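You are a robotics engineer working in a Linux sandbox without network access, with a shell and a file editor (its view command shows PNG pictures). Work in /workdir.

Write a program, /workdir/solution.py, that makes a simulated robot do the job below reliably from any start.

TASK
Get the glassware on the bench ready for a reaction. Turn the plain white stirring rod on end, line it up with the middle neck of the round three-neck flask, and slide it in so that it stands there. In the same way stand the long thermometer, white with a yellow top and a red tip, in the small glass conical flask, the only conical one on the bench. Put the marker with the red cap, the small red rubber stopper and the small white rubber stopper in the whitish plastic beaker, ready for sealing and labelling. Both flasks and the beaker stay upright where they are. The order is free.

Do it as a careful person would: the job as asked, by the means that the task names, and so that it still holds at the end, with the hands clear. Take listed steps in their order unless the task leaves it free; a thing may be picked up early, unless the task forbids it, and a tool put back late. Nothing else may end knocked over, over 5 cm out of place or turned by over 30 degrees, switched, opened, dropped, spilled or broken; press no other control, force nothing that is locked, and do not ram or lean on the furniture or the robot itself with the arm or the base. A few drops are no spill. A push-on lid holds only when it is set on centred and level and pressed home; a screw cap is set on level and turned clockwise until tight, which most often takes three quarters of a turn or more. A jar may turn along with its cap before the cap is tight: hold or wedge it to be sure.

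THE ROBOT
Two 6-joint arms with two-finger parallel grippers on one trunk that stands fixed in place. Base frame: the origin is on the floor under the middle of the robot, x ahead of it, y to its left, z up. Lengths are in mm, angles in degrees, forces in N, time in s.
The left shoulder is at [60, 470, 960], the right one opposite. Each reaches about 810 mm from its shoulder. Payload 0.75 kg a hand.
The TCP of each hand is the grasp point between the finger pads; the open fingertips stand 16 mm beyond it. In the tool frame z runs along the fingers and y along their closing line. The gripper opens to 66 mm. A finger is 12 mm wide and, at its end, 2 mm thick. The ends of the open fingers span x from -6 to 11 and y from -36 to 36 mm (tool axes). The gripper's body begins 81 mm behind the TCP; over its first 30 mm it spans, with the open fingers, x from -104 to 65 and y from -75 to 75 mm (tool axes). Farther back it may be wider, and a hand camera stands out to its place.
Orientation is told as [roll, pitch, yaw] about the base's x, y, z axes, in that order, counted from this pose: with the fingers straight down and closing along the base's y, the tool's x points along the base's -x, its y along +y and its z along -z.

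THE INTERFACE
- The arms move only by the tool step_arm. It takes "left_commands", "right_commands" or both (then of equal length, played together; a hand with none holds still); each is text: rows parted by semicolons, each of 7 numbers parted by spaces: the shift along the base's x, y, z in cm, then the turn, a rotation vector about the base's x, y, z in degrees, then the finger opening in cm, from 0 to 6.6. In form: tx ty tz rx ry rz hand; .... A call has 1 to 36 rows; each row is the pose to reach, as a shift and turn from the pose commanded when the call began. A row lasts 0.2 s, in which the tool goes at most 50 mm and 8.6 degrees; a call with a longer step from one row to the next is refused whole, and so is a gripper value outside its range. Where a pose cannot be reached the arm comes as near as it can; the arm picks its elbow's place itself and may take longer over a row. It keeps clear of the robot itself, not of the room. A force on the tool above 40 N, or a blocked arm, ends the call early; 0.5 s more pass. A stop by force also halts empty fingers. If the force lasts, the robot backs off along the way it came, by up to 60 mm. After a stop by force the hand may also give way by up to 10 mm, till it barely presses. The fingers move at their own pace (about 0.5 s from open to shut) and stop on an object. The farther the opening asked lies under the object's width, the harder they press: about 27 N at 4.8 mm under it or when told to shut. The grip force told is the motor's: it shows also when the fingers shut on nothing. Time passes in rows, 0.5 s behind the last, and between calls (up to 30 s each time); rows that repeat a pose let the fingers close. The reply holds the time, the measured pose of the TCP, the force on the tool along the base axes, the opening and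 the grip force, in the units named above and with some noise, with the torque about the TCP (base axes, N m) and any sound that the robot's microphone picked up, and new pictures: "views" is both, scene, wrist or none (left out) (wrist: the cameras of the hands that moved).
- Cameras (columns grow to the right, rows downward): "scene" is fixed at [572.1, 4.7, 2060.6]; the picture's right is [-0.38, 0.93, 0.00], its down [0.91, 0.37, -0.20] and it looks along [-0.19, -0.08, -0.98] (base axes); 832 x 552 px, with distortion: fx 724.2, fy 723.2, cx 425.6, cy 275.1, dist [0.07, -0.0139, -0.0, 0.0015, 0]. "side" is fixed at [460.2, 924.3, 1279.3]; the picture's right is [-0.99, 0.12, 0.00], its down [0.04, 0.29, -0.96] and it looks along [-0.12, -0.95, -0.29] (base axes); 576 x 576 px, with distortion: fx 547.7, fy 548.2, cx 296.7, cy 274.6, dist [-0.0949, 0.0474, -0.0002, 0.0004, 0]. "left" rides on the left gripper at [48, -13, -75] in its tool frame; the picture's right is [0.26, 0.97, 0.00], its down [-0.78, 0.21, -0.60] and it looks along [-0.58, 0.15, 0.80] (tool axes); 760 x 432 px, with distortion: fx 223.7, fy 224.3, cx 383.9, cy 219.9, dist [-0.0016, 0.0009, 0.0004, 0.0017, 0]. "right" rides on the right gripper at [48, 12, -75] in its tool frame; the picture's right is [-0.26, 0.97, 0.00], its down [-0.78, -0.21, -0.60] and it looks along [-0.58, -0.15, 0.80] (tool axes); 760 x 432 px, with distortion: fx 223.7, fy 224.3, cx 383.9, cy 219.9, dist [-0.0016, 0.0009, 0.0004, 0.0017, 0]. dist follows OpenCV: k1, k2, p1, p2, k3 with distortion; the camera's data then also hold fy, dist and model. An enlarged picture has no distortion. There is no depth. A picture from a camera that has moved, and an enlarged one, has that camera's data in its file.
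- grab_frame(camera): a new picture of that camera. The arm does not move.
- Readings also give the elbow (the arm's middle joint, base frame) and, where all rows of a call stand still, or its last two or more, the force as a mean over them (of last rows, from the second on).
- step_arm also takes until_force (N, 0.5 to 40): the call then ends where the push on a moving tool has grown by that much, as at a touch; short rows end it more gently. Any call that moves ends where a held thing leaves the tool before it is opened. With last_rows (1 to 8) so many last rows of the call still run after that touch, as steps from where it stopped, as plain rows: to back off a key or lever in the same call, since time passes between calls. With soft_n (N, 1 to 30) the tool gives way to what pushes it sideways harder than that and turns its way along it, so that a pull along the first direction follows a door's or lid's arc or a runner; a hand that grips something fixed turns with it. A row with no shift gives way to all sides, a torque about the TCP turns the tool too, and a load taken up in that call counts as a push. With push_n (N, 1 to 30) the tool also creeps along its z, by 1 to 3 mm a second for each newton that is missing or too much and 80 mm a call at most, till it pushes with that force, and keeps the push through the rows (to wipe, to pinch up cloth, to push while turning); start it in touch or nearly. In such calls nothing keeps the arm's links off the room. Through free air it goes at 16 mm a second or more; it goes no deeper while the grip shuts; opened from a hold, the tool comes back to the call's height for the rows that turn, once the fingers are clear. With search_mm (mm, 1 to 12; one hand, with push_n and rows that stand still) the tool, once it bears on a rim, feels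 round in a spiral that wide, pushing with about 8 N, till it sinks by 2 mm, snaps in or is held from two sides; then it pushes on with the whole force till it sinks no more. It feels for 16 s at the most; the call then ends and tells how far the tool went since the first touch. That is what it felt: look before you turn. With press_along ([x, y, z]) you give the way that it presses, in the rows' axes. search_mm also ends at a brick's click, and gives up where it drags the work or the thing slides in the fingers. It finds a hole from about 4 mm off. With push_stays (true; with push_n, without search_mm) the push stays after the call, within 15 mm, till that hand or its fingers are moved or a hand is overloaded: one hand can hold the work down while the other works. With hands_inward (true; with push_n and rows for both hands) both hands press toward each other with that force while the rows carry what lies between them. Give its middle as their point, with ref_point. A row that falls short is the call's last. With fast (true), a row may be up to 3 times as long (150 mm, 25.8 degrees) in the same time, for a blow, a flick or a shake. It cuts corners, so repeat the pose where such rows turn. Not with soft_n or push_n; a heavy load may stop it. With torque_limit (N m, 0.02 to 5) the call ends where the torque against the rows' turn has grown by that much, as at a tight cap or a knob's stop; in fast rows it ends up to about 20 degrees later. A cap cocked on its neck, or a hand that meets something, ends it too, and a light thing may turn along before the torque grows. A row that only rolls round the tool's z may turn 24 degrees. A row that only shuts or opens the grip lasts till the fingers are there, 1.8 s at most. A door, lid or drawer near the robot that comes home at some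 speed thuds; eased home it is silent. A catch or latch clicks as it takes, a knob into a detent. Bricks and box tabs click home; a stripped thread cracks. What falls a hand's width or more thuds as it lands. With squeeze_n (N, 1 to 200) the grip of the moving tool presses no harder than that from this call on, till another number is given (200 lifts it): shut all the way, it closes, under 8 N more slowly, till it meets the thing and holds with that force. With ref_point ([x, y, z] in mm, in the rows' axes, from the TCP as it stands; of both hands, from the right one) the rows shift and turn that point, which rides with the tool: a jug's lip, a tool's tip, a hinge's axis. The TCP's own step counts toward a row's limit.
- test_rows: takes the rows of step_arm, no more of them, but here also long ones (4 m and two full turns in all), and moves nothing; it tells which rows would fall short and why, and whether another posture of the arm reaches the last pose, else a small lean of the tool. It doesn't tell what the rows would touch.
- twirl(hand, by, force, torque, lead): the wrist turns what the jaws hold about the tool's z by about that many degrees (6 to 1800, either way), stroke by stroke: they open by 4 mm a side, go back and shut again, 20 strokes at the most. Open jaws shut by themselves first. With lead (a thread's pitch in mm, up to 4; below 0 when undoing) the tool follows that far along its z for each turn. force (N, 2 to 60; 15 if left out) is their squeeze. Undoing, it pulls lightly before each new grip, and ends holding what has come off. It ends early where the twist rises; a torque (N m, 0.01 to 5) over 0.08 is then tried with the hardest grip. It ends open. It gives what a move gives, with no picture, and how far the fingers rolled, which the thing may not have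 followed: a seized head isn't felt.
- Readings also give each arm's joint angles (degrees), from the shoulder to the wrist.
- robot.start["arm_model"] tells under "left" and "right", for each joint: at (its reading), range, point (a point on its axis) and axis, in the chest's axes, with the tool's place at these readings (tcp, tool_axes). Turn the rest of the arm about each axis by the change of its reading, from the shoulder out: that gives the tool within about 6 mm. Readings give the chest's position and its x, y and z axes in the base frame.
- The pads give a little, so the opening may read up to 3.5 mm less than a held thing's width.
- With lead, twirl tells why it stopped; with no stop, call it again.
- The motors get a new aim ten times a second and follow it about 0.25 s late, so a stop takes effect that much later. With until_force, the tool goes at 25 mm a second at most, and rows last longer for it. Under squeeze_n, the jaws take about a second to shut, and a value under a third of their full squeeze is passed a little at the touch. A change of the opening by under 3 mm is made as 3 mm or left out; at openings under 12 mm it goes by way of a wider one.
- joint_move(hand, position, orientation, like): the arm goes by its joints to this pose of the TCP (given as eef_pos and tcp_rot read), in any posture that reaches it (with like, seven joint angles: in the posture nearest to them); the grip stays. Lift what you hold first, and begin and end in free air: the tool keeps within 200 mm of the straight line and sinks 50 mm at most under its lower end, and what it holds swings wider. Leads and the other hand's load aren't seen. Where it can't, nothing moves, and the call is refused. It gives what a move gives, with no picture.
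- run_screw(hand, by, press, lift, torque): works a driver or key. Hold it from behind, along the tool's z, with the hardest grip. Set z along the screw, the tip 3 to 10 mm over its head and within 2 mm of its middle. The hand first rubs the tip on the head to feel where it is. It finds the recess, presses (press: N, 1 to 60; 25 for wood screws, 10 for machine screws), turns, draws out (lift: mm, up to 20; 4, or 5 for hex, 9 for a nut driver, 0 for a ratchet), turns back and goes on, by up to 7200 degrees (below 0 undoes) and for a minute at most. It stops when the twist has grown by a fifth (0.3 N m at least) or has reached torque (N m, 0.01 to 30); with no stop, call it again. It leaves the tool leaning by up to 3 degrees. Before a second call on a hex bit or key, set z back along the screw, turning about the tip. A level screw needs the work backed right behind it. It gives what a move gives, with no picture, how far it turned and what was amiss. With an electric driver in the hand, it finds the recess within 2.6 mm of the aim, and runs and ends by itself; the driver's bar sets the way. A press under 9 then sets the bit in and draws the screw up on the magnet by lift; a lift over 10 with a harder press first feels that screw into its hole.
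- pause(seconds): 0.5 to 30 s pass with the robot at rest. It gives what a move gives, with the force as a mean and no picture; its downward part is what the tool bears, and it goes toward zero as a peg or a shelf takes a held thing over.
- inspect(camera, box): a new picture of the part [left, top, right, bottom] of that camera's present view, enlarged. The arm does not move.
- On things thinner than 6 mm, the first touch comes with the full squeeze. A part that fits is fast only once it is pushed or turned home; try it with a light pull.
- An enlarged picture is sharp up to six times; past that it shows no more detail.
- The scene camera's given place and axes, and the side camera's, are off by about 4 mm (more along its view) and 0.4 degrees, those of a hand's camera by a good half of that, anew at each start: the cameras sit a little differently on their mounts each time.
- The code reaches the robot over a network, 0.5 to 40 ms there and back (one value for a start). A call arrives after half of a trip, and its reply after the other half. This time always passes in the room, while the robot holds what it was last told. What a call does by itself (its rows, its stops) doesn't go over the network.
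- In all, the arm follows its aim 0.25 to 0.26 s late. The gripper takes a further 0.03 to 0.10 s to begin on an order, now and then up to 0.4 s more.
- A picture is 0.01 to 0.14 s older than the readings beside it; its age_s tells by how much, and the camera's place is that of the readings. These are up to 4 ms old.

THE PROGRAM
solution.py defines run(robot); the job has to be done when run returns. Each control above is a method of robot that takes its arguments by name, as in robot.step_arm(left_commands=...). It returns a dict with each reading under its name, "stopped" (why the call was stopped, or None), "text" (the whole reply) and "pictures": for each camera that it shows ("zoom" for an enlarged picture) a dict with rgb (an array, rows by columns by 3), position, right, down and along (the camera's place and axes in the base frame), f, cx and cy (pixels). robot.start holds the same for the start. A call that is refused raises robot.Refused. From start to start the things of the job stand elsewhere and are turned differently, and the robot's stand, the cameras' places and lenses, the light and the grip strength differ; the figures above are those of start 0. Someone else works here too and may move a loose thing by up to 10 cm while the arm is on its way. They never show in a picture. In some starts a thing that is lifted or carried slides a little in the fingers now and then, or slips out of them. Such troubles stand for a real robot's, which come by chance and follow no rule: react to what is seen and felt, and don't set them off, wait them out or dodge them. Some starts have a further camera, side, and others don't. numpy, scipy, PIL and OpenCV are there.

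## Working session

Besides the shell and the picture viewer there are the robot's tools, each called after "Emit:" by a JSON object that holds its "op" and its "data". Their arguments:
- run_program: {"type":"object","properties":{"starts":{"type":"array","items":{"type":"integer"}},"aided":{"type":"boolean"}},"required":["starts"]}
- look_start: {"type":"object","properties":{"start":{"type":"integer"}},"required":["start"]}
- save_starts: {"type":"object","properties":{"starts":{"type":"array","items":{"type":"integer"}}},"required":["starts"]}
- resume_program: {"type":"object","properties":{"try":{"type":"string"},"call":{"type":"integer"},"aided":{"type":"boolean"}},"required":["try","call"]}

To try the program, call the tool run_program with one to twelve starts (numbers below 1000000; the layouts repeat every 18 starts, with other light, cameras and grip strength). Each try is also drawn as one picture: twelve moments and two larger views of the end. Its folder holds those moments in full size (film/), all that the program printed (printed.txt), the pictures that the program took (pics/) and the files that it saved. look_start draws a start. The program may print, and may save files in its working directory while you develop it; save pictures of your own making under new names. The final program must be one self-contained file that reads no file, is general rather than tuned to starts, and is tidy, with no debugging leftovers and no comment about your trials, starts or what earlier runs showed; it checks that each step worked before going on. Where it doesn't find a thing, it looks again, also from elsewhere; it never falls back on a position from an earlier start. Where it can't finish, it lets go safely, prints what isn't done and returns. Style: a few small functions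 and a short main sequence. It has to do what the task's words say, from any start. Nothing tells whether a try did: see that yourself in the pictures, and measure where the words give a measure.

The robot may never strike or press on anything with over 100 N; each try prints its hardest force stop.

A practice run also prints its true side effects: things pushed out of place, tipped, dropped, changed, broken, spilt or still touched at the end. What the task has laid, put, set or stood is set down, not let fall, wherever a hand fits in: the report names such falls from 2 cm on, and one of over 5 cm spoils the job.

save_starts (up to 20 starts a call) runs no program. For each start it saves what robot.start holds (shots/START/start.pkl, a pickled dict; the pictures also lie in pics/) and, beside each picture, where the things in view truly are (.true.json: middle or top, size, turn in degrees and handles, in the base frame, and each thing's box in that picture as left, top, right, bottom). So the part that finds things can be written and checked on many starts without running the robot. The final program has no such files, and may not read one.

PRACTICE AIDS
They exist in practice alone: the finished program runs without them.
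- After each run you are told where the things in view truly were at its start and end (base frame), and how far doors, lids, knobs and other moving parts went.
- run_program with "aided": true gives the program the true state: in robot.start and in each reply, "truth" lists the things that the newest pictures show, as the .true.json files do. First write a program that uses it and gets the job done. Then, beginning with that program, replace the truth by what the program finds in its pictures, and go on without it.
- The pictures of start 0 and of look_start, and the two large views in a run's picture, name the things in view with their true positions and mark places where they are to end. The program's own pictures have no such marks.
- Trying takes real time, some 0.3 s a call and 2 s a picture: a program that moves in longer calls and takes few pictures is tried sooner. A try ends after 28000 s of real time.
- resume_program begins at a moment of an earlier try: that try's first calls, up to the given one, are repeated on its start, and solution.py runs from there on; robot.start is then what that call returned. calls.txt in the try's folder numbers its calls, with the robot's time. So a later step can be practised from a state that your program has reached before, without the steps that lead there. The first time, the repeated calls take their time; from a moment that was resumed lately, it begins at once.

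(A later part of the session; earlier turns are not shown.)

```bash
cd /workdir && cat src/a_head.py src/b_arm.py src/c_cam.py
```

```text
"""Stand the stirring rod and the thermometer in their flasks; put the marker and the stoppers in the beaker.

The speckled bench is mapped with the scene camera, and both arms are calibrated on that map through their
hand cameras. Long things are pinched near one end and turned upright, while the free hand watches the tip.
Lengths are in mm and angles in degrees, in the base frame.
"""
from dataclasses import dataclass
from functools import cached_property, lru_cache
from itertools import product

import cv2
import numpy as np
from scipy.optimize import least_squares
from scipy.spatial.distance import cdist
from scipy.spatial.transform import Rotation

BENCH = 880.0
UP = np.array([0.0, 0.0, 1.0])
FINGERS_DOWN = np.diag([-1.0, 1.0, -1.0])


class Trouble(Exception):
    """A step did not work out and has to be begun again."""


# ---------------------------------------------------------------- geometry

def unit(v):
    return np.asarray(v, float) / np.linalg.norm(v)


def rot(axis, degrees):
    i = 'xyz'.index(axis)
    j, k = (i + 1) % 3, (i + 2) % 3
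    R = np.eye(3)
    R[j, j] = R[k, k] = np.cos(np.radians(degrees))
    R[k, j] = np.sin(np.radians(degrees))
    R[j, k] = -R[k, j]
    return R


def turn(vector):
    return cv2.Rodrigues(np.radians(np.asarray(vector, float)))[0]


def turn_between(R0, R1):
    return Rotation.from_matrix(R1 @ R0.T).as_rotvec(degrees=True)


def pose(position, R):
    T = np.eye(4)
    T[:3, :3], T[:3, 3] = R, position
    return T


def nudge(six):
    return pose(six[:3], turn(six[3:]))


def shifted(T, shift):
    return pose(T[:3, 3] + shift, T[:3, :3])


def apply(T, points):
    return np.asarray(points, float) @ T[:3, :3].T + T[:3, 3]


def gap(T0, T1):
    """Distance and angle between two poses."""
    return np.linalg.norm(T1[:3, 3] - T0[:3, 3]), np.linalg.norm(turn_between(T0[:3, :3], T1[:3, :3]))


def heading(v):
    return np.degrees(np.arctan2(v[1], v[0]))


# ---------------------------------------------------------------- arms

UPPER_ARM, FOREARM, HAND, CRANK = 305.85, 300.0, 199.8, 11.23
REACH = 580.0                                       # shoulder to wrist, short of the stretched arm
LOWEST = np.array([-110, -80, 8, -168, 12, -171])   # joint ranges in use; the wrist stays bent one way
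HIGHEST = np.array([110, 64, 150, 168, 120, 171])
FRICTION = np.array([0.08, 0.25, 0.39, 0.13, 0.23, 0.15])   # half the dead band of each unloaded joint
SAG = np.array([[0, 0, 0, 0], [0.98, 0.81, 0.2, 0], [0, 0.39, 0, 0],    # of each joint, by the weights of the upper
                [0, 0, 0.45, -0.12], [0, 0, 0.26, -0.07], [0, 0, 0, 0]])    # arm, the forearm and the hand
FINGERTIP = 16.0
OPEN = 66.0


@lru_cache(maxsize=16)
def hand_spheres(opening, side):
    """Spheres (x, y, z, r) in the tool frame that fill the fingers, the gripper's body and its cameras."""
    spheres = []
    for back, sx, sy in product((2, 10, 20, 32, 45, 58, 74), (-1, 1), (-1, 1)):
        r = min(1 + 0.21 * back, 13)
        spheres.append((sx * (min(6 + 0.37 * back, 27) - r), sy * (opening / 2 + r), FINGERTIP - back, r))
    spheres += [(x, y, -98, 19) for x in (-9, 9) for y in (-62, -31, 0, 31, 62)]
    spheres += [(52, -14 * side, -79, 16), (-92, -10, -122, 28), (-92, 10, -122, 28), (-55, 0, -135, 24)]
    return np.array(spheres + [(0, 0, -138, 38), (0, 0, -195, 42)], float)


class Arm:
    """One arm, driven in joint space so that the friction and sag of each joint can be allowed for."""

    def __init__(self, robot, name):
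        self.robot, self.name = robot, name
        self.side = 1 if name == 'left' else -1
        self.shoulder = np.array([60.0, 470.0 * self.side, 960.0])
        self.offsets = np.zeros(6)      # true minus read joint angles
        self.bias = np.zeros(6)         # sag beyond the model's, learnt on the way
        self.drag = np.zeros(6)         # friction beyond the model's
        self.squint = np.eye(4)         # the camera's true pose in the reckoned one, where it is known
        self.opening = OPEN
        self.thing = self.held = self.source = None     # what is held, its place in the tool frame, where it was taken
        self.note(robot.start)
        self.commanded = self.fk(self.read)
        self.mount = np.linalg.inv(self.commanded) @ camera_pose(robot.start['pictures'][name])
        self.home = self.ik(pose([190, 560 * self.side, 1170], rot('z', 35 * self.side) @ FINGERS_DOWN))

    def note(self, reply):
        self.joints = reply[self.name + '_joint angles']
        self.read = np.delete(self.joints, 2) * [-self.side, 1, 1, -self.side, 1, -self.side]
        self.width = reply[self.name + '_grip_width']

    @property
    def q(self):
        return self.read + self.offsets

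    @property
    def pose(self):
        return self.fk(self.q)

    @property
    def holding(self):
        return self.thing is not None and self.opening == 0 and self.width > 3

    def chain(self, q):
        """Elbow, wrist and tool pose."""
        waist = rot('z', q[0])
        elbow = self.shoulder + UPPER_ARM * (waist @ rot('y', q[1] + CRANK))[:, 2]
        R = waist @ rot('y', q[1] + q[2])
        wrist = elbow + FOREARM * R[:, 2]
        R = R @ rot('z', q[3]) @ rot('y', q[4]) @ rot('z', q[5])
        return elbow, wrist, pose(wrist + HAND * R[:, 2], R)

    def fk(self, q):
        return self.chain(q)[2]

    def ik(self, T, slack=0.0):
        """Joint angles for a tool pose, or None; slack widens the ranges in use a little."""
        w = T[:3, 3] - HAND * T[:3, 2] - self.shoulder
        d = np.linalg.norm(w)
        if not 200 < d < REACH + 4 * slack:
            return None
        lean = np.degrees(np.arccos(w[2] / d))
        upper = lean - np.degrees(np.arccos((UPPER_ARM ** 2 + d * d - FOREARM ** 2) / (2 * UPPER_ARM * d)))
        fore = lean + np.degrees(np.arccos((FOREARM ** 2 + d * d - UPPER_ARM ** 2) / (2 * FOREARM * d)))
        M = (rot('z', heading(w)) @ rot('y', fore)).T @ T[:3, :3]
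        q = np.array([heading(w), upper - CRANK, fore - upper + CRANK, heading(M[:, 2]),
                      np.degrees(np.arccos(np.clip(M[2, 2], -1, 1))), heading([-M[2, 0], M[2, 1]])])
        read = q - self.offsets
        return q if np.all((read > LOWEST - slack) & (read < HIGHEST + slack)) else None

    def spheres(self, q, opening=None):
        """Spheres (x, y, z, r) that fill the arm as it is now, or with this opening and empty."""
        elbow, wrist, T = self.chain(q)
        hand = hand_spheres(opening or max(self.width, self.opening), self.side)
        if self.holding and opening is None:
            hand = np.vstack([hand, self.thing.spheres(self.held)])
        links = np.vstack([np.linspace(wrist, elbow, 6)[1:], np.linspace(elbow, self.shoulder, 6)[1:-1]])
        return np.vstack([np.c_[apply(T, hand[:, :3]), hand[:, 3]], np.c_[links, np.full(len(links), 42.0)]])

    def aim(self, q, way=0.0):
        """The joint command that brings the arm to q, ahead by its sag and by its friction on the way there."""
        elbow, wrist, T = self.chain(q)
        hinge, forearm = rot('z', q[0])[:, 1], unit(wrist - elbow)
        axes = np.array([UP, hinge, hinge, forearm, unit(np.cross(forearm, T[:3, 2])), T[:3, 2]])
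        levers = np.array([unit(elbow - self.shoulder), forearm, T[:3, 2], T[:3, 0]])
        sag = (axes @ np.cross(UP, levers).T * SAG).sum(axis=1)
        friction = FRICTION + [0, 0.59 * abs(sag[1]), 0, 0, 0, 0] + self.drag
        return q - self.offsets + self.bias - sag + way * friction

    def anchor(self):
        """Command the present pose outright, so that the pose which the rows start from is known."""
        T = self.commanded = self.fk(self.aim(self.q))
        angles = Rotation.from_matrix(T[:3, :3] @ FINGERS_DOWN).as_euler('xyz', degrees=True)
        self.note(self.robot.joint_move(hand=self.name, position=T[:3, 3].tolist(), orientation=angles.tolist(),
                                        like=list(self.joints)))

    def send(self, aims):
        """Command these joint readings, one a row."""
        poses, self.squint = [self.fk(aim) for aim in aims], np.eye(4)
        for first in range(0, len(poses), 36):
            part, T0 = poses[first:first + 36], self.commanded
            rows = [np.r_[(T[:3, 3] - T0[:3, 3]) / 10, turn_between(T0[:3, :3], T[:3, :3]), self.opening / 10]
                    for T in part]
            text = ';'.join(' '.join(f'{v:.3f}' for v in row) for row in rows)
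            reply = self.robot.step_arm(**{self.name + '_commands': text})
            self.note(reply)
            self.commanded = part[-1]
            if reply['stopped']:
                self.anchor()
                raise Trouble(f"the {self.name} arm was stopped: {reply['stopped']}")

    def follow(self, path):
        """Go through these joint angles, and come to rest in the middle of each joint's dead band."""
        ways = np.clip(np.diff([self.q, *path], axis=0) / 0.06, -1, 1)
        aims = [self.aim(self.q, 0.8 * ways[0])] + [self.aim(q, way) for q, way in zip(path, ways)]
        self.send(aims + [aims[-1]] * 3 + [self.aim(path[-1])])

    def steps(self, q0, q1, pace):
        """Joint angles on the way from q0 to q1, about pace mm apart, slow at both ends."""
        poses = [self.fk(q) for q in np.linspace(q0, q1, 9)]
        longest = max(max(mm, 5.5 * degrees) for mm, degrees in map(gap, poses, poses[1:]))
        count = max(8 * longest / pace, np.abs(q1 - q0).max() / 8)
        return [q0 + (q1 - q0) * t for t in eased(count)]

    def slide(self, T, pace=8.0):
        """Move the tool straight to T."""
        T0 = self.pose
        spin = turn_between(T0[:3, :3], T[:3, :3])
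        mm, degrees = gap(T0, T)
        path = [self.ik(pose(T0[:3, 3] + t * (T[:3, 3] - T0[:3, 3]), turn(t * spin) @ T0[:3, :3]), slack=4)
                for t in eased(max(mm, 4 * degrees) / pace)]
        if any(q is None for q in path):
            raise Trouble(f'the {self.name} arm cannot reach')
        self.follow(path)

    def settle(self, T, within=1.0, point=(0, 0, FINGERTIP), tries=6):
        """Bring a point of the tool to its place at pose T, in free air, learning how the joints lag."""
        goal = self.ik(T, slack=4)
        if goal is None:
            raise Trouble(f'the {self.name} arm cannot reach')
        for _ in range(tries):
            error = goal - self.q
            if np.linalg.norm(apply(T, point) - apply(self.pose, point)) < within and np.abs(error).max() < 0.6:
                return
            moving = np.abs(error) > 0.09
            self.follow(self.steps(self.q, self.q + error * moving, 8.0))
            left = np.clip(goal - self.q, -0.8, 0.8) * moving
            self.bias += 0.45 * left
            self.drag = np.clip(self.drag + 0.3 * left * np.sign(error), -FRICTION, 0.5)
            trace('settle', error, left)

    def grip(self, opening):
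        self.opening = opening
        self.send([self.aim(self.q)] * 4)


def eased(count):
    """Fractions up to 1, at most 1 / count apart, closer at both ends."""
    ramp = [0.25, 0.6] if count > 2 else []
    strides = np.cumsum(ramp + [1.0] * max(1, int(np.ceil(count - 2 * sum(ramp)))) + ramp[::-1])
    return strides / strides[-1]


# ---------------------------------------------------------------- pictures

WORK_AREA = (180, 700, -600, 560)           # x and y range of the bench map


def camera_pose(picture):
    axes = np.array([picture['right'], picture['down'], picture['along']]).T
    return pose(picture['position'], Rotation.from_matrix(axes).as_matrix())


def project(picture, points, T=None):
    """Pixels of points; those behind the camera land far outside."""
    local = apply(np.linalg.inv(picture['pose'] if T is None else T), points)
    depth = np.maximum(local[..., 2], 1e-3)
    x, y = np.clip(local[..., 0] / depth, -3, 3), np.clip(local[..., 1] / depth, -3, 3)
    k1, k2, p1, p2, k3 = picture.get('dist', np.zeros(5))
    rr = x * x + y * y
    scale = 1 + rr * (k1 + rr * (k2 + rr * k3))
    x, y = x * scale + 2 * p1 * x * y + p2 * (rr + 2 * x * x), y * scale + p1 * (rr + 2 * y * y) + 2 * p2 * x * y
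    return np.stack([picture['cx'] + picture['f'] * x, picture['cy'] + picture.get('fy', picture['f']) * y], -1)


def rescale(points, eye, height):
    """Where the rays from eye through points meet a level plane."""
    points = np.asarray(points, float)
    return eye + (points - eye) * (height - eye[2]) / (points[..., 2:] - eye[2])


class View:
    """Pictures from one place, flattened onto the plane z = 0 of a frame; rows run along its x."""

    def __init__(self, pictures, frame, area, pixel=0.6):
        self.frame, self.pixel, self.corner = frame, pixel, np.array(area[::2], float)
        self.eye = pictures[0]['pose'][:3, 3]
        rows, columns = np.ceil((area[1::2] - self.corner) / pixel / 6).astype(int)
        knots = self.point(np.moveaxis(np.mgrid[:rows, :columns], 0, -1) * 6 + 2.5)
        total, weight = np.zeros((6 * rows, 6 * columns, 3), np.float32), np.float32(1e-6)
        for picture in pictures:
            uv = project(picture, knots).astype(np.float32)
            inside = np.minimum(uv, np.float32(picture['rgb'].shape[1::-1]) - 1 - uv).min(axis=2)
            uv, inside = (cv2.resize(a, None, fx=6, fy=6) for a in (uv, inside))
            inside = inside.clip(0, None)
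            total += cv2.remap(picture['rgb'], uv, None, cv2.INTER_LINEAR) * inside[..., None]
            weight = weight + inside
        self.rgb = total / weight[..., None]
        self.seen = cv2.erode(np.uint8(weight > 1), np.ones((7, 7), np.uint8))

    def point(self, row_column):
        xy = self.corner + self.pixel * np.asarray(row_column, float)
        return apply(self.frame, np.concatenate([xy, 0 * xy[..., :1]], -1))

    def index(self, points):
        return (apply(np.linalg.inv(self.frame), points)[..., :2] - self.corner) / self.pixel

    def blur(self, image, mm):
        return cv2.GaussianBlur(image, (0, 0), mm / self.pixel)

    def features(self):
        """Points of the bench's speckle and their descriptors."""
        detail = self.rgb.mean(axis=2)
        detail -= self.blur(detail, 7)
        detail /= np.sqrt(self.blur(detail ** 2, 10) + 9)
        image = np.clip(128 + 45 * self.blur(detail, 0.7), 0, 255).astype(np.uint8)
        places, descriptors = [], [np.zeros((0, 128), np.float32)]
        for first in range(0, image.shape[1], 300):
            part = np.s_[:, first:first + 330]
            keys, found = cv2.SIFT_create(contrastThreshold=0.03).detectAndCompute(image[part], self.seen[part])
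            places += [(key.pt[1] - 0.25, key.pt[0] - 0.25 + first) for key in keys]
            descriptors += [found] * bool(keys)
        return self.point(np.reshape(places, (-1, 2))), np.vstack(descriptors)

    @cached_property
    def cues(self):
        """Maps of edge direction (as a doubled angle), texture, brightness and colour."""
        smooth = self.blur(self.rgb, 0.45)
        across, along = (cv2.Sobel(smooth, -1, *order, scale=1 / 8 / self.pixel) for order in ((0, 1), (1, 0)))
        grey = smooth.mean(axis=2)
        power = (across ** 2 + along ** 2).mean(axis=2)
        norm = self.seen / (power + (1.5 + 0.015 * grey) ** 2)
        red, green, blue = np.moveaxis(smooth, 2, 0)
        seen = np.float32(self.seen)
        surroundings = self.blur(grey * seen, 6) / (self.blur(seen, 6) + 1e-4)
        return {'cos': (across ** 2 - along ** 2).mean(axis=2) * norm, 'sin': 2 * (across * along).mean(axis=2) * norm,
                'plain': seen * (1 - 2 * power * norm), 'light': seen * np.tanh(5 * (grey - surroundings) / (surroundings + 20)),
                'red': seen * np.clip(((red - np.maximum(green, blue)) / (red + 15) - 0.2) * 5, 0, 1),
                'yellow': seen * np.clip(((np.minimum(red, green) - blue) / (red + 15) - 0.13) * 6, 0, 1),
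                'unseen': 1 - seen}


def level(height):
    return pose(height * UP, np.eye(3))


def around(point, radius):
    return point[0] - radius, point[0] + radius, point[1] - radius, point[1] + radius


def match_bench(picture, landmarks, descriptors):
    """Pairs of bench points in the map and their pixels in a hand's picture, or None."""
    eye = picture['pose'][:3, 3]
    points, own = View([picture], level(BENCH), around(eye, 330), 0.9).features()
    if len(points) < 20:
        return None
    pairs = [(a.queryIdx, a.trainIdx) for a, b in cv2.BFMatcher().knnMatch(own, descriptors, k=2)
             if a.distance < 0.8 * b.distance and np.linalg.norm(points[a.queryIdx] - landmarks[a.trainIdx]) < 90]
    if len(pairs) < 20:
        return None
    seen, known = points[[i for i, _ in pairs]], landmarks[[j for _, j in pairs]]
    good = np.flatnonzero(cv2.findHomography(known[:, :2], seen[:, :2], cv2.RANSAC, 1.2)[1])
    if len(good) < 18:
        return None
    good = good[np.linspace(0, len(good) - 1, min(len(good), 80)).astype(int)]
    return known[good], project(picture, seen[good])
```

```bash
cd /workdir && cat src/d_cell.py src/e_things.py
```

```text
# ---------------------------------------------------------------- the work cell

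LOOKOUTS = ((-10, -30, 115, -15, 55, 150), (-15, 25, 55, -10, 105, 105), (-60, 25, 65, 40, 115, 70),
            (-60, -10, 105, 35, 60, 60), (-20, 30, 60, -55, 90, -55), (-10, -30, 125, -50, 60, -70),
            (-60, 20, 60, 30, 90, -140))        # the left arm's; they keep the hand well over the bench


class Cell:
    """The robot at the bench: its calibrated cameras, the things known so far, and safe ways between them."""

    def __init__(self, robot):
        self.robot = robot
        self.arms = [Arm(robot, 'left'), Arm(robot, 'right')]
        self.scene_pose = camera_pose(robot.start['pictures']['scene'])
        self.map = None         # points of the bench's speckle and their descriptors
        self.found = {}         # the places of the things that stand or lie on the bench
        self.lifted = set()     # the things that have left the bench and not been seen on it since
        self.placed = set()     # those of them that are known to be in their vessels
        self.doubted = []       # places at which a second look did not show a vessel
        self.clutter = [(3200, 0, 3000, BENCH + 135)]   # further posts; at first, one over the whole bench

    def other(self, arm):
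        return self.arms[arm is self.arms[0]]

    def held(self):
        return {arm.thing for arm in self.arms if arm.holding}

    def expects(self, thing, place):
        """Whether a thing was last found at this place."""
        middle = np.reshape(self.found.get(thing, -UP) - place, (-1, 3)).mean(axis=0)
        return np.linalg.norm(middle) < 4

    def lens(self, arm=None):
        """A camera's present data: a hand's, or the scene camera's."""
        picture = self.robot.start['pictures'][arm.name if arm else 'scene']
        return dict(picture, pose=arm.pose @ arm.mount @ arm.squint if arm else self.scene_pose)

    def picture(self, arm=None, box=None):
        name = arm.name if arm else 'scene'
        if box is None:
            picture = self.robot.grab_frame(camera=name)['pictures'][name]
        else:
            picture = self.robot.inspect(camera=name, box=[int(v) for v in box])['pictures']['zoom']
        return dict(picture, pose=self.lens(arm)['pose'])

    def close_up(self, points, arm=None):
        """The largest picture, up to six times enlarged, that holds these points."""
        lens = self.lens(arm)
        size = np.array(lens['rgb'].shape[1::-1])
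        uv = project(lens, points).clip(0, size)
        half = size / 2 * np.clip((np.ptp(uv, axis=0) / size).max(), 1 / 6, 1)
        middle = np.clip((uv.min(axis=0) + uv.max(axis=0)) / 2, half, size - half)
        return self.picture(arm, np.r_[middle - half, middle + half])

    def tiles(self, arm=None):
        """Enlarged pictures that cover what a camera sees of the work area."""
        lens = self.lens(arm)
        size = np.array(lens['rgb'].shape[1::-1])
        tile = size / 3
        grid = list(product(range(200, 661, 20), range(-560, 501, 20), (BENCH, BENCH + 125)))
        uv = project(lens, grid)
        uv = uv[((uv >= 0) & (uv < size)).all(axis=1)]

        def starts(values, i):
            count = int(np.ceil(max(np.ptp(values) - 20, 1) / (tile[i] - 20)))
            return np.linspace(values.min(), values.max() - tile[i], count).clip(0, size[i] - tile[i])

        return [self.picture(arm, np.r_[u, v, tile + (u, v)]) for v in starts(uv[:, 1], 1)
                for u in starts(uv[(uv[:, 1] >= v) & (uv[:, 1] <= v + tile[1]), 0], 0)]

    def lookouts(self):
        """Take each arm in turn to the postures from which its camera looks over the bench."""
        for arm in self.arms:
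            for posture in LOOKOUTS:
                q = np.multiply(posture, [arm.side, 1, 1, arm.side, 1, arm.side])
                if room_to_posts(arm.spheres(q), self.posts()) > 12:
                    self.travel(arm, q)
                    yield arm
            self.travel(arm, arm.home)

    def calibrate(self):
        """Fit the joints' offsets and all cameras' places to hand pictures of the mapped bench; returns these."""
        landmarks, descriptors = View(self.tiles(), level(BENCH), WORK_AREA, 0.9).features()
        shots = [(arm, arm.read, self.picture(arm)) for arm in self.lookouts()]
        samples = [(*shot, *pairs) for shot in shots if (pairs := match_bench(shot[2], landmarks, descriptors))]
        if min(sum(sample[0] is arm for sample in samples) for arm in self.arms) < 3:
            raise Trouble('the hand cameras do not recognise the bench')

        def unpack(x):
            return self.scene_pose @ nudge(x[:6]), {arm: (y[:6], arm.mount @ nudge(y[6:]))
                                                    for arm, y in zip(self.arms, (x[6:18], x[18:]))}

        def remapped(points, scene):
            return rescale(apply(scene @ np.linalg.inv(self.scene_pose), points), scene[:3, 3], BENCH)

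        def misfit(x):
            scene, models = unpack(x)
            errors = [2 * x / np.r_[[5] * 3, [0.4] * 3, ([2] * 6 + [2.5] * 3 + [0.25] * 3) * 2]]
            for arm, read, picture, known, uv in samples:
                offsets, mount = models[arm]
                errors.append((project(picture, remapped(known, scene), arm.fk(read + offsets) @ mount) - uv).ravel())
            return np.concatenate(errors)

        fit = least_squares(misfit, np.zeros(30), loss='soft_l1', f_scale=2.0)
        scene, models = unpack(fit.x)
        self.map, self.scene_pose = (remapped(landmarks, scene), descriptors), scene
        for arm in self.arms:
            arm.offsets, arm.mount = models[arm]
        trace('calibrated', len(samples), np.sqrt(np.mean(fit.fun ** 2)), fit.x)
        return [dict(picture, pose=arm.fk(read + arm.offsets) @ arm.mount) for arm, read, picture in shots]

    def take_bearings(self, arm):
        """Put a resting hand camera's pose right by the bench that it sees; this holds until the arm moves."""
        picture = self.picture(arm)
        if pairs := match_bench(picture, *self.map):
            def misfit(x):
                errors = project(picture, pairs[0], picture['pose'] @ nudge(x)) - pairs[1]
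                return np.r_[x / np.repeat([1.5, 0.5], 3), errors.ravel()]

            arm.squint = nudge(least_squares(misfit, np.zeros(6), loss='soft_l1').x)
        trace('bearings', pairs and len(pairs[0]), arm.squint[:3, 3], turn_between(np.eye(3), arm.squint[:3, :3]))

    def back(self, behind, height):
        """A post so wide that it walls off the crowded back of the bench, some way behind the three-neck flask."""
        x, y = self.found.get(ROUND_FLASK, (WORK_AREA[1], 0))[:2]
        return x + behind + 9000, y, 9000, BENCH + height

    def posts(self, without=(), clutter=True):
        """Upright cylinders (x, y, radius, top) round all that stands or lies on the bench."""
        rows = [post for thing, place in self.found.items() if thing not in without for post in thing.posts(place)]
        standing = [(*self.found[thing.vessel][:2], thing.length / 4, BENCH + thing.length + 20)
                    for thing in self.lifted - self.held() if isinstance(thing, Stick)]
        return np.array(rows + (self.clutter + standing) * clutter + [self.back(145, 220)])

    def travel(self, arm, goal):
        """Go to joint angles, swinging up at the shoulder as far as it takes to pass over everything."""
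        if np.abs(goal - arm.q).max() < 3:
            return
        posts, other = self.posts(), self.other(arm)
        body = other.spheres(other.q)

        def risk(q0, q1):
            count = 2 + int(np.abs(q1 - q0).max() / 5)
            return sum(max(0, 45 - room(arm.spheres(q), posts, body)) ** 2 for q in np.linspace(q0, q1, count))

        lifts = (0, 8, 16, 26, 38)
        outs, ins = ([q - [0, lift, 0, 0, 0, 0] for lift in lifts] for q in (arm.q, goal))
        up, down = [risk(arm.q, q) for q in outs], [risk(q, goal) for q in ins]
        i, j = min(product(range(5), repeat=2), key=lambda ij: up[ij[0]] + down[ij[1]] + 40 * sum(ij)
                   + 3 * risk(outs[ij[0]], ins[ij[1]]))
        corners = [arm.q] + [outs[i]] * (i > 0) + [ins[j]] * (j > 0) + [goal]
        trace('travel', arm.name, i, j, goal)
        arm.bias, arm.drag = arm.bias / 2, arm.drag / 2
        arm.follow([q for q0, q1 in zip(corners, corners[1:]) for q in arm.steps(q0, q1, 28)])


def room_to_posts(spheres, posts):
    posts = np.asarray(posts)
    aside = cdist(spheres[:, :2], posts[:, :2]) - posts[:, 2]
    above = spheres[:, 2:3] - posts[:, 3]
    outside = np.hypot(aside.clip(0, None), above.clip(0, None)) + np.maximum(aside, above).clip(None, 0)
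    return (outside - spheres[:, 3:]).min()


def room_between(spheres, others):
    return (cdist(spheres[:, :3], others[:, :3]) - spheres[:, 3:] - others[:, 3]).min()


def room(spheres, posts, body):
    """Least distance from spheres to the posts, the other arm's body and the bench."""
    return min(room_to_posts(spheres, posts), room_between(spheres, body), (spheres[:, 2] - spheres[:, 3]).min() - BENCH)


# ---------------------------------------------------------------- the things
# Each thing's looks are marks: patches in which a cue of the picture is strong (or, with a weight below 0, weak).
# A vessel's marks are (cue, weight, inner radius, outer radius, height over the bench).
# A stopper's marks are (cue, weight, from, to, outside its outline).
# A stick's marks are (cue, weight, from, to, off its axis, from, to, along it from the tip).

@dataclass(frozen=True)
class Vessel:
    """Its place is the middle of its mouth."""
    name: str
    marks: tuple
    sure: float         # least score of a true match
    shape: tuple        # (radius, height) of cylinders that enclose it, the last up to the mouth

    @property
    def height(self):
        return self.shape[-1][1]

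    def posts(self, mouth):
        return [(*mouth[:2], radius, BENCH + height) for radius, height in self.shape]


@dataclass(frozen=True)
class Stopper:
    """A flat cap on a thin plug; its place is the two ends of its axis, the cap's first."""
    name: str
    marks: tuple
    sure: float
    vessel: Vessel
    berth: tuple        # where it is to come down, from the middle of the vessel's foot
    colour: str         # the cue by which it stands out
    radius = 10.5
    parts = (((0, 9.4), (1, 10.3), (4.5, 10.1)), ((4.5, 4.8), (15, 4.4)))     # the radii along the cap and the plug
    rests = np.array([[[0, 0, 15], [0, 0, 0]], [[0, 0, 0], [0, 0, 15]]]     # cap up, plug up, or on its side
                     + [[[6.6, 0, 11.1], [-6.6, 0, 4.1]] @ rot('z', yaw) for yaw in range(0, 360, 12)])

    def spheres(self, ends):
        return np.array([[*ends.mean(axis=0), 12]])

    def posts(self, ends):
        return [(*ends.mean(axis=0)[:2], 12, BENCH + 20)]


@dataclass(frozen=True)
class Stick:
    """Its place is the two ends of its axis, tip first."""
    name: str
    marks: tuple
    sure: float
    vessel: Vessel
    berth: tuple        # where its tip is let go, from the middle of the vessel's foot
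    length: float
    radius: float
    holds: tuple        # distances from the tip at which it may be pinched, the best first
    tilt: float         # best slant of the fingers towards the tip
    reversible: bool    # either end may go in first

    def spheres(self, ends):
        points = np.linspace(*ends, int(self.length / 14))
        return np.c_[points, np.full(len(points), self.radius)]

    def posts(self, ends):
        return [(x, y, r + 2, z + r) for x, y, z, r in self.spheres(ends)]


def dark_rim(radius, height):
    return (('edge', 0.6, radius - 1.2, radius + 1.2, height), ('light', -0.3, radius - 0.4, radius + 0.4, height),
            ('light', 0.3, radius + 1.5, radius + 2.8, height), ('yellow', -1, radius, radius + 5, height))


BEAKER = Vessel('plastic beaker', (('edge', 0.7, 33.3, 34.7, 94), ('plain', 0.35, 0, 30, 94),
                                   ('light', 0.3, 32, 33.6, 94), ('light', -0.1, 35, 38, 94)), 0.76, ((34, 94),))
ROUND_FLASK = Vessel('three-neck flask',
                     (('edge', 0.9, 11.2, 13.8, 127), ('light', 0.25, 13.1, 13.9, 127), ('plain', 0.6, 25, 47, 51),
                      ('edge', 0.5, 50, 53.5, 51), ('plain', -0.3, 58, 70, 51)), 0.72, ((51, 85), (46, 127)))
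CONICAL_FLASK = Vessel('conical flask', dark_rim(13.5, 123) + (('edge', 0.4, 34.3, 35.8, 2),), 0.6,
                       ((36, 30), (29, 60), (22, 90), (17, 123)))
BYSTANDERS = (Vessel('cork ring', (('yellow', 1, 32, 43, 22), ('edge', 0.6, 44, 46, 22)), 0.55, ((45, 22),)),
              Vessel('tall glass beaker', dark_rim(34.5, 95), 0.45, ((39, 95),)),
              Vessel('small glass beaker', dark_rim(27.5, 76), 0.45, ((32, 76),)))
RED_STOPPER = Stopper('red stopper', (('edge', 0.4, -0.5, 0.5), ('red', 0.7, -9, -0.5), ('red', -0.4, 0.7, 2.5),
                                      ('red', -2, 3, 8)), 0.65, BEAKER, (3, 11, 0), 'red')
WHITE_STOPPER = Stopper('white stopper', (('edge', 0.7, -0.5, 0.5), ('plain', 0.15, -9, -2), ('red', -1, -9, -2),
                                          ('light', 0.2, -4, -0.7), ('light', -0.2, 0.7, 3.5)), 0.75, BEAKER, (3, -11, 0), 'light')
MARKER = Stick('marker', (('edge', 0.3, 6.2, 7.4, 0, 46), ('edge', 0.3, 5.4, 6.6, 46, 118), ('red', 0.5, 0, 6, 0, 46),
                          ('red', -0.2, 0, 6, -12, 0), ('red', -0.2, 0, 6, 46, 58)),
               0.76, BEAKER, (-13, 0, 12), 118.0, 7.0, (100, 105), 30, True)
ROD = Stick('stirring rod',
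            (('edge', 0.9, 3.1, 4.3, 0, 205), ('edge', -0.4, 6.5, 9, 0, 205), ('light', 0.2, 0, 3.2, 0, 205),
             ('edge', -0.05, 0, 3, -0.8, 0.8), ('edge', -0.05, 0, 3, 204.2, 205.8),
             ('edge', -0.2, 2, 5, -25, -1), ('edge', -0.2, 2, 5, 206, 230)),
            0.8, ROUND_FLASK, (0, 0, 6), 205.0, 4.0, (172, 160, 184), 15, True)
THERMOMETER = Stick('thermometer', (('edge', 0.4, 0, 3.4, 48, 275), ('light', 0.15, 0, 2.4, 48, 275),
                                    ('red', 0.3, 0, 2.4, 2, 15), ('yellow', 0.3, 0, 5, 277, 283)),
                    0.7, CONICAL_FLASK, (0, 0, 6), 300.0, 5.5, (190, 170, 215), 5, False)
VESSELS = (ROUND_FLASK, BEAKER, CONICAL_FLASK)
JOB = (RED_STOPPER, WHITE_STOPPER, MARKER, ROD, THERMOMETER)
```

```bash
cd /workdir && cat src/f_find.py src/g_plan.py
```

```text
# ---------------------------------------------------------------- finding things in flattened views

def patch(distance, start, end, pixel):
    """A soft mask for distances from start to end; a start of 0 leaves that side open."""
    return np.float32(np.clip(np.minimum(distance - start + 9 * (start == 0), end - distance) / pixel + 0.5, 0, 1))


def warp(image, matrix, shape):
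    return cv2.warpAffine(image, matrix, shape[::-1], flags=cv2.INTER_LINEAR | cv2.WARP_INVERSE_MAP)


def response(cues, cue, mask, x, y):
    """A cue's sum under a mask, wherever that is laid; edges count as far as they face the direction x, y."""
    angle = 2 * np.arctan2(y, x)
    shares = {'cos': np.cos(angle), 'sin': np.sin(angle)} if cue == 'edge' else {cue: 1}
    return sum(cv2.filter2D(cues[name], -1, np.float32(mask * share), borderType=cv2.BORDER_CONSTANT)
               for name, share in shares.items())


def best(matches):
    return max(matches, key=lambda match: match[0], default=(0, None))


def find_rings(view, marks, taken, count):
    """Scores and bench spots of the best matches for round marks in a level view, off the posts that are taken."""
    score, nadir = 0, view.index(view.eye)
    for cue, weight, inner, outer, height in marks:
        scale = (view.eye[2] - view.frame[2, 3]) / (view.eye[2] - BENCH - height)
        reach = int(outer * scale / view.pixel) + 2
        x, y = np.mgrid[-reach:reach + 1, -reach:reach + 1] * view.pixel / scale
        ring = patch(np.hypot(x, y), inner, outer, view.pixel)
        found = response(view.cues, cue, ring * weight / ring.sum(), x, y)
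        score = score + warp(found, np.c_[scale * np.eye(2), (1 - scale) * nadir[::-1]], found.shape)
    matches = []
    for x, y, radius, _ in taken:
        cv2.circle(score, np.int32(view.index([x, y, 0])[::-1]), int(min(radius, 100) / view.pixel), -1, -1)
    for _ in range(count):
        _, peak, _, (column, row) = cv2.minMaxLoc(score)
        matches.append((peak, np.r_[view.point([row, column])[:2], BENCH]))
        cv2.circle(score, (column, row), int(14 / view.pixel), -1, -1)
    return matches


def find_vessels(view, vessel, taken=()):
    """Scores and mouths of the likeliest matches for a vessel."""
    return [(score, spot + vessel.height * UP) for score, spot in find_rings(view, vessel.marks, taken, 4)]


def outlines(view, ends, points):
    """How far points of a level view lie outside the nearer and the farther part of a stopper with these ends."""
    axis = unit(ends[1] - ends[0])
    circle = np.array([rot('z', angle)[:2, 0] for angle in range(0, 360, 9)])
    across = unit(np.cross(axis, [1, 0, 0]))
    ring = circle @ [across, np.cross(axis, across)]
    reaches, distances = np.float32(points[..., :2]) @ np.float32(circle.T), []
    for part in Stopper.parts:
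        rims = np.vstack([ends[0] + length * axis + radius * ring for length, radius in part])
        rims = rescale(rims, view.eye, view.frame[2, 3])[:, :2]
        distances.append((reaches - np.float32(rims @ circle.T).max(axis=0)).max(axis=2))
    return distances[::1 if (ends[0] - view.eye) @ axis > 0 else -1]


def fit_stopper(view, stopper, spot, play):
    """Score and ends of the best match within play mm of a bench spot, for each way in which a stopper can rest."""
    half, play = round(22 / view.pixel), round(play / view.pixel)
    middle = view.index(rescale(spot + 8 * UP, view.eye, view.frame[2, 3]))
    points = view.point(middle + np.moveaxis(np.mgrid[-half:half + 1, -half:half + 1], 0, -1))
    window = {cue: warp(image, np.c_[np.eye(2), middle[::-1] - half - play], (2 * (half + play) + 1,) * 2)
              for cue, image in view.cues.items()}
    for ends in spot + stopper.rests:
        near, far = outlines(view, ends, points)
        seam = patch(near, -0.5, 0.5, view.pixel) * (far < -1.5) * view.pixel ** 2 / 200
        score, distance = response(window, 'edge', seam, *np.gradient(near)), np.minimum(near, far)
        for cue, weight, start, end in stopper.marks:
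            band = patch(distance, start, end, view.pixel)
            score += response(window, cue, band * weight / band.sum(), *np.gradient(distance))
        _, peak, _, (column, row) = cv2.minMaxLoc(score[half:-half, half:-half])
        yield peak + 0.03 * (ends[0, 2] == BENCH + 15), ends + view.pixel * np.array([row - play, column - play, 0])


def find_stoppers(view, stopper, taken):
    """Scores and ends of the likeliest matches for a stopper, tried at the blobs of its colour and size."""
    blob = ((stopper.colour, 1, 0, 7, 8), (stopper.colour, -0.5, 13, 18, 8), ('plain', 0.3, 0, 4, 8), ('edge', 1, 7, 11.5, 8))
    for _, spot in find_rings(view, blob, taken, 10):
        match = best(fit_stopper(view, stopper, spot, 6))
        yield match
        if match[0] > stopper.sure + 0.15:
            return


def stick_template(stick, pixel):
    """The stick's marks drawn for each cue; the stick runs down the rows, 30 mm from either end."""
    half = round(9 / pixel)
    along, off = np.mgrid[-30:stick.length + 30:pixel, -half:half + 1]
    template = {}
    for cue, weight, inner, outer, start, end in stick.marks + (('unseen', 0.5, 0, 3, 0, stick.length),):
        mask = patch(np.abs(off) * pixel, inner, outer, pixel) * patch(along + 99, start + 99, end + 99, pixel)
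        template[cue] = template.get(cue, 0) + mask * np.float32(weight / mask.sum())
    return template


def fit_stick(view, stick, ends, along, aside, turns, pivot=None):
    """Score and ends of the best match for a stick, up to along and aside mm from ends, turned about a pivot."""
    template = stick_template(stick, view.pixel)
    size = np.array(template['edge'].shape)
    play = np.round(np.array([along, aside]) / view.pixel).astype(int)
    ends = view.index(ends)
    middle, pivot = ends.mean(axis=0), ends.mean(axis=0) if pivot is None else view.index(pivot)
    matches = []
    for change in turns:
        angle = heading(ends[1] - ends[0]) + change
        axes = rot('z', angle)[:2, :2]
        half_length = axes[:, 0] * stick.length / 2 / view.pixel
        centre = pivot + rot('z', change)[:2, :2] @ (middle - pivot)
        corner = centre - half_length - axes @ (play + [30 / view.pixel, size[1] // 2])
        strip = {cue: warp(view.cues[cue], np.c_[axes, corner][::-1, [1, 0, 2]], size + 2 * play)
                 for cue in template.keys() - {'edge'} | {'cos', 'sin'}}
        cos, sin = rot('z', 2 * angle)[:2, 0].tolist()
        strip['edge'] = -cos * strip['cos'] - sin * strip['sin']
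        for way in (1, -1)[:1 + stick.reversible]:
            score = sum(cv2.matchTemplate(strip[cue], template[cue][::way], cv2.TM_CCORR) for cue in template)
            found = centre + axes @ (np.unravel_index(score.argmax(), score.shape) - play)
            matches.append((score.max(), view.point([found - half_length, found + half_length])))
    return best(matches)


def find_sticks(view, stick, taken):
    """Scores and ends of the likeliest matches for a stick, tried along the view's straight edges."""
    lines = cv2.createLineSegmentDetector().detect(np.uint8(view.rgb[..., 1].clip(0, 255)))[0]
    edges = [view.point(line.reshape(2, 2)[:, ::-1]) for line in ([] if lines is None else lines)
             if np.linalg.norm(line[0, 2:] - line[0, :2]) * view.pixel > 30]
    fits = [fit_stick(view, stick, ends, stick.length / 2, stick.radius + 2, [0])
            for edge in edges for ends in (edge, edge[::-1])[:2 - stick.reversible]]
    fits = [fit for fit in fits if room_to_posts(stick.spheres(fit[1])[2:-2], taken) > -15]
    fits = sorted(fits, key=lambda fit: -fit[0])[:4]
    return [fit_stick(view, stick, ends, 12, 3, np.arange(-1.5, 1.6, 0.25)) for _, ends in fits]


def find_bottles(pictures):
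    """A post round the green spray bottle, if there is one: the upright line that looks greenest from all sides."""
    spots = np.moveaxis(np.mgrid[300:720:6, -660:660:6, BENCH + 10:BENCH + 170:20], 0, -1)
    score = 0
    for picture in pictures:
        red, green, blue = np.moveaxis(np.float32(picture['rgb']), 2, 0)
        votes = np.float32(np.where(green > 1.3 * np.maximum(red, blue) + 5, 1, -0.3 * (green > 60)))
        uv = np.float32(project(picture, spots.reshape(len(spots), -1, 3)))
        score = score + cv2.remap(votes, uv, None, cv2.INTER_NEAREST).reshape(spots.shape[:3]).mean(axis=2)
    score = cv2.GaussianBlur(score, (0, 0), 2)
    row, column = np.unravel_index(score.argmax(), score.shape)
    trace('bottle', score[row, column], spots[row, column, 0])
    return [(*spots[row, column, 0, :2], 45, BENCH + 230)] if score[row, column] > 0.7 else []
# ---------------------------------------------------------------- choosing grips and poses

HOVER = 45.0        # the hand looks from this height over its grip
PLAY = 9.0          # room between each open finger and the thing


def strain(arm, q):
    """A cost for postures close to the stretched arm, a straight wrist or a joint's end."""
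    if q is None:
        return np.inf
    stretch = np.linalg.norm(arm.chain(q)[1] - arm.shoulder)
    spare = np.minimum(q - LOWEST, HIGHEST - q)
    return max(0, stretch - 540) / 8 + max(0, 35 - q[4]) / 3 + np.clip(8 - spare, 0, None).sum() / 2


def crowding(distance, enough=22.0, least=2.0):
    return np.inf if distance < least else max(0.0, enough - distance) ** 2 / 20


def pose_cost(cell, arm, poses, posts, opening):
    """Strain and crowding at the worst of these poses; behind the flasks, glassware may stand unseen."""
    joints = [arm.ik(T) for T in poses]
    cost = max(strain(arm, q) for q in joints)
    if cost == np.inf:
        return cost
    spheres = np.vstack([arm.spheres(q, opening) for q in joints])
    body = spheres[spheres[:, 3] > 15]
    cost += max(0, -room_to_posts(spheres, [cell.back(35, 105)])) / 2
    return cost + crowding(min(room_to_posts(spheres, posts), (body[:, 2] - body[:, 3]).min() - BENCH))


def cheapest(options, complaint):
    best = min(options, key=lambda option: option[0], default=[np.inf])
    if best[0] == np.inf:
        raise Trouble(complaint)
    trace('cost', best[0])
    return best[1:]


def pinch(point, along, tilt, lean, half_width, tip_height):
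    """The tool pose that has point between the fingertips and x over the level direction along."""
    R = np.array([along, np.cross(along, UP), -UP]).T @ rot('x', lean) @ rot('y', tilt)
    lowest = min((R @ [x, y, FINGERTIP])[2] for x in (-6, 6) for y in (-half_width - 1, half_width + 1))
    return pose(point - R[:, 2] * (point[2] + lowest - tip_height) / R[2, 2], R)


def backed(T, distance):
    """The pose some way off T, halfway between straight up and straight back along the fingers."""
    return shifted(T, distance * unit(UP - T[:3, 2]))


def in_hand(T, place):
    """A thing's place in the tool frame once the fingers have shut on it and squared it."""
    return apply(np.linalg.inv(T), place) * [1, 0, 1]


def berth(cell, thing, height=None):
    """Where a thing is to be let go, or the point at some height over its vessel's mouth straight above that."""
    mouth = cell.found[thing.vessel]
    return np.r_[mouth[:2] + thing.berth[:2], BENCH + thing.berth[2] if height is None else mouth[2] + height]


def upright(ends, yaw, tip):
    """The tool pose that hangs a stick, given by its ends in the tool frame, plumb with its tip at a point."""
    down = unit(ends[0] - ends[1])
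    across = unit([0, 1, 0] - down[1] * down)
    R = rot('z', yaw) @ np.array([-UP, [0, 1, 0], [1, 0, 0]]).T @ np.array([down, across, np.cross(down, across)])
    return pose(tip - R @ ends[0], R)


def standing_cost(cell, arm, stick, ends, yaw):
    """The cost of lowering a held stick into its vessel at this yaw, with the mouth in the scene camera's sight."""
    poses = [upright(ends, yaw, tip) for tip in (berth(cell, stick, HOVER), berth(cell, stick, -50), berth(cell, stick))]
    cost = pose_cost(cell, arm, poses, cell.posts(without=[stick]), 2 * (stick.radius + PLAY))
    if cost < np.inf:
        sight = np.c_[np.linspace(cell.found[stick.vessel], cell.scene_pose[:3, 3], 60)[:25], np.zeros(25)]
        cost += crowding(room_between(arm.spheres(arm.ik(poses[0]), 10), sight), 15, -np.inf) / 8
    return cost


def standing_yaws(cell, arm, stick, ends):
    outward = heading(cell.found[stick.vessel] - arm.shoulder)
    return [(standing_cost(cell, arm, stick, ends, outward + yaw) + abs(yaw) / 30, outward + yaw)
            for yaw in range(-60, 61, 10)]


def plan_stick_grip(cell, stick):
    """The best arm and pose to pinch a lying stick so that it can then be stood up, and the stick's ends."""
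    posts, options = cell.posts(without=[stick]), []
    place = cell.found[stick]
    for arm, hold, tilt in product(cell.arms, stick.holds, range(-10, 41, 10)):
        grips = []
        for ends, lean, skew in product([place, place[::-1]][:1 + stick.reversible], (0, -8, 8, -16, 16), (0, -7, 7)):
            along = unit((ends[0] - ends[1]) * [1, 1, 0])
            T = pinch(ends[0] - hold * along, along, tilt, lean, stick.radius, BENCH + 0.5)
            T = pose(T[:3, 3], rot('z', skew) @ T[:3, :3])
            cost = pose_cost(cell, arm, [T, backed(T, HOVER)], posts, 2 * (stick.radius + PLAY))
            grips.append((cost + abs(lean) / 2 + abs(skew), T, ends))
        cost, T, ends = min(grips, key=lambda grip: grip[0])
        if cost < np.inf:
            cost += min(standing_yaws(cell, arm, stick, in_hand(T, ends)))[0]
            options.append((cost + abs(tilt - stick.tilt) / 4 + stick.holds.index(hold), arm, T, ends))
    return cheapest(options, f'there is no way to take the {stick.name}')


def dropping_poses(cell, arm, stopper):
    """Costs and tool poses that hold a stopper as deep in the beaker as the fingers go."""
    mouth, posts = cell.found[BEAKER], cell.posts(without=[stopper, BEAKER])
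    wall = np.array([[*(mouth + rot('z', a) @ [32, 0, -z]), 1] for a, z in product(range(0, 360, 9), range(1, 30, 5))])
    outward, opening, options = heading(mouth - arm.shoulder), 2 * stopper.radius + 6, []
    for tilt, roll, share in product(range(0, 51, 10), range(-60, 61, 30), (1, 0.5, 0)):
        R = rot('z', outward) @ rot('y', -tilt) @ FINGERS_DOWN @ rot('z', roll)
        for depth in range(22, 0, -3):
            T = pose(mouth + share * np.array(stopper.berth) - depth * UP - 11 * R[:, 2], R)
            q = arm.ik(T)
            if q is None or room_between(arm.spheres(q, opening), wall) > 3:
                cost = pose_cost(cell, arm, [T, backed(T, 60)], posts, opening)
                options.append((cost + (22 - depth) / 2 + abs(roll) / 40 + 7 * (1 - share), T))
                break
    return options


def plan_stopper_grip(cell, stopper):
    """The best arm and pose to pinch a stopper's upper part, and the stopper's ends."""
    posts, ends, options = cell.posts(without=[stopper]), cell.found[stopper], []
    axis = unit(ends[0] - ends[1])
    point, tip_height = ends[0] - 2 * axis, BENCH + 2.5
    yaws = [(yaw, 0) for yaw in range(0, 360, 15)]
    if axis[2] < -0.9:
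        point, tip_height = ends[1] + 3 * axis, BENCH + 6
    elif axis[2] < 0.9:     # on its side, it only holds across the cap or, less well, end to end
        yaws = [(heading(axis) + yaw + skew, abs(skew) / 2 + yaw % 180 / 4)
                for yaw, skew in product(range(0, 360, 90), (0, -10, 10))]
    for arm in cell.arms:
        later = min((cost for cost, _ in dropping_poses(cell, arm, stopper)), default=np.inf)
        for (yaw, risk), tilt, lean in product(yaws, range(-50, 51, 10), (0, -12, 12)):
            T = pinch(point, rot('z', yaw)[:, 0], tilt, lean, stopper.radius, tip_height)
            cost = pose_cost(cell, arm, [T, backed(T, HOVER)], posts, 2 * (stopper.radius + PLAY))
            twist = 1 + T[:2, 0] @ unit((point - arm.shoulder)[:2])
            options.append((cost + later + risk + tilt ** 2 / 120 + abs(lean) / 2 + twist, arm, T, ends))
    return cheapest(options, f'there is no way to take the {stopper.name}')


def plan_watching(cell, worker, stick):
    """A posture from which the free hand's camera sees the held stick from the side, over its vessel's mouth."""
    watcher, mouth, posts, options = cell.other(worker), cell.found[stick.vessel], cell.posts(), []
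    body, others = worker.spheres(worker.q), cell.posts(without=[stick.vessel])
    for bearing, distance, dip in product(range(-40, 41, 10), (300, 350, 400, 450, 500), (20, 28, 36, 44)):
        R = rot('z', heading(mouth - watcher.shoulder) + bearing) @ rot('y', 90 + dip) @ rot('z', 90)
        camera = pose(mouth + 40 * UP - distance * R[:, 2], R)
        q = watcher.ik(camera @ np.linalg.inv(watcher.mount))
        if q is not None:
            sight = np.c_[np.linspace(camera[:3, 3], mouth, 25), np.full(25, 15.0)]
            cost = (strain(watcher, q) + crowding(room(watcher.spheres(q), posts, body), 90, 45) / 8
                    + crowding(room_to_posts(sight, others), 15, -np.inf) + distance / 50 + abs(dip - 36) / 4
                    + 30 * (1 - abs(unit(R[:, 2] * [1, 1, 0]) @ worker.pose[:3, 1])))
            options.append((cost, q))
    return cheapest(options, f'there is no place to watch the {stick.vessel.name} from')[0]
```

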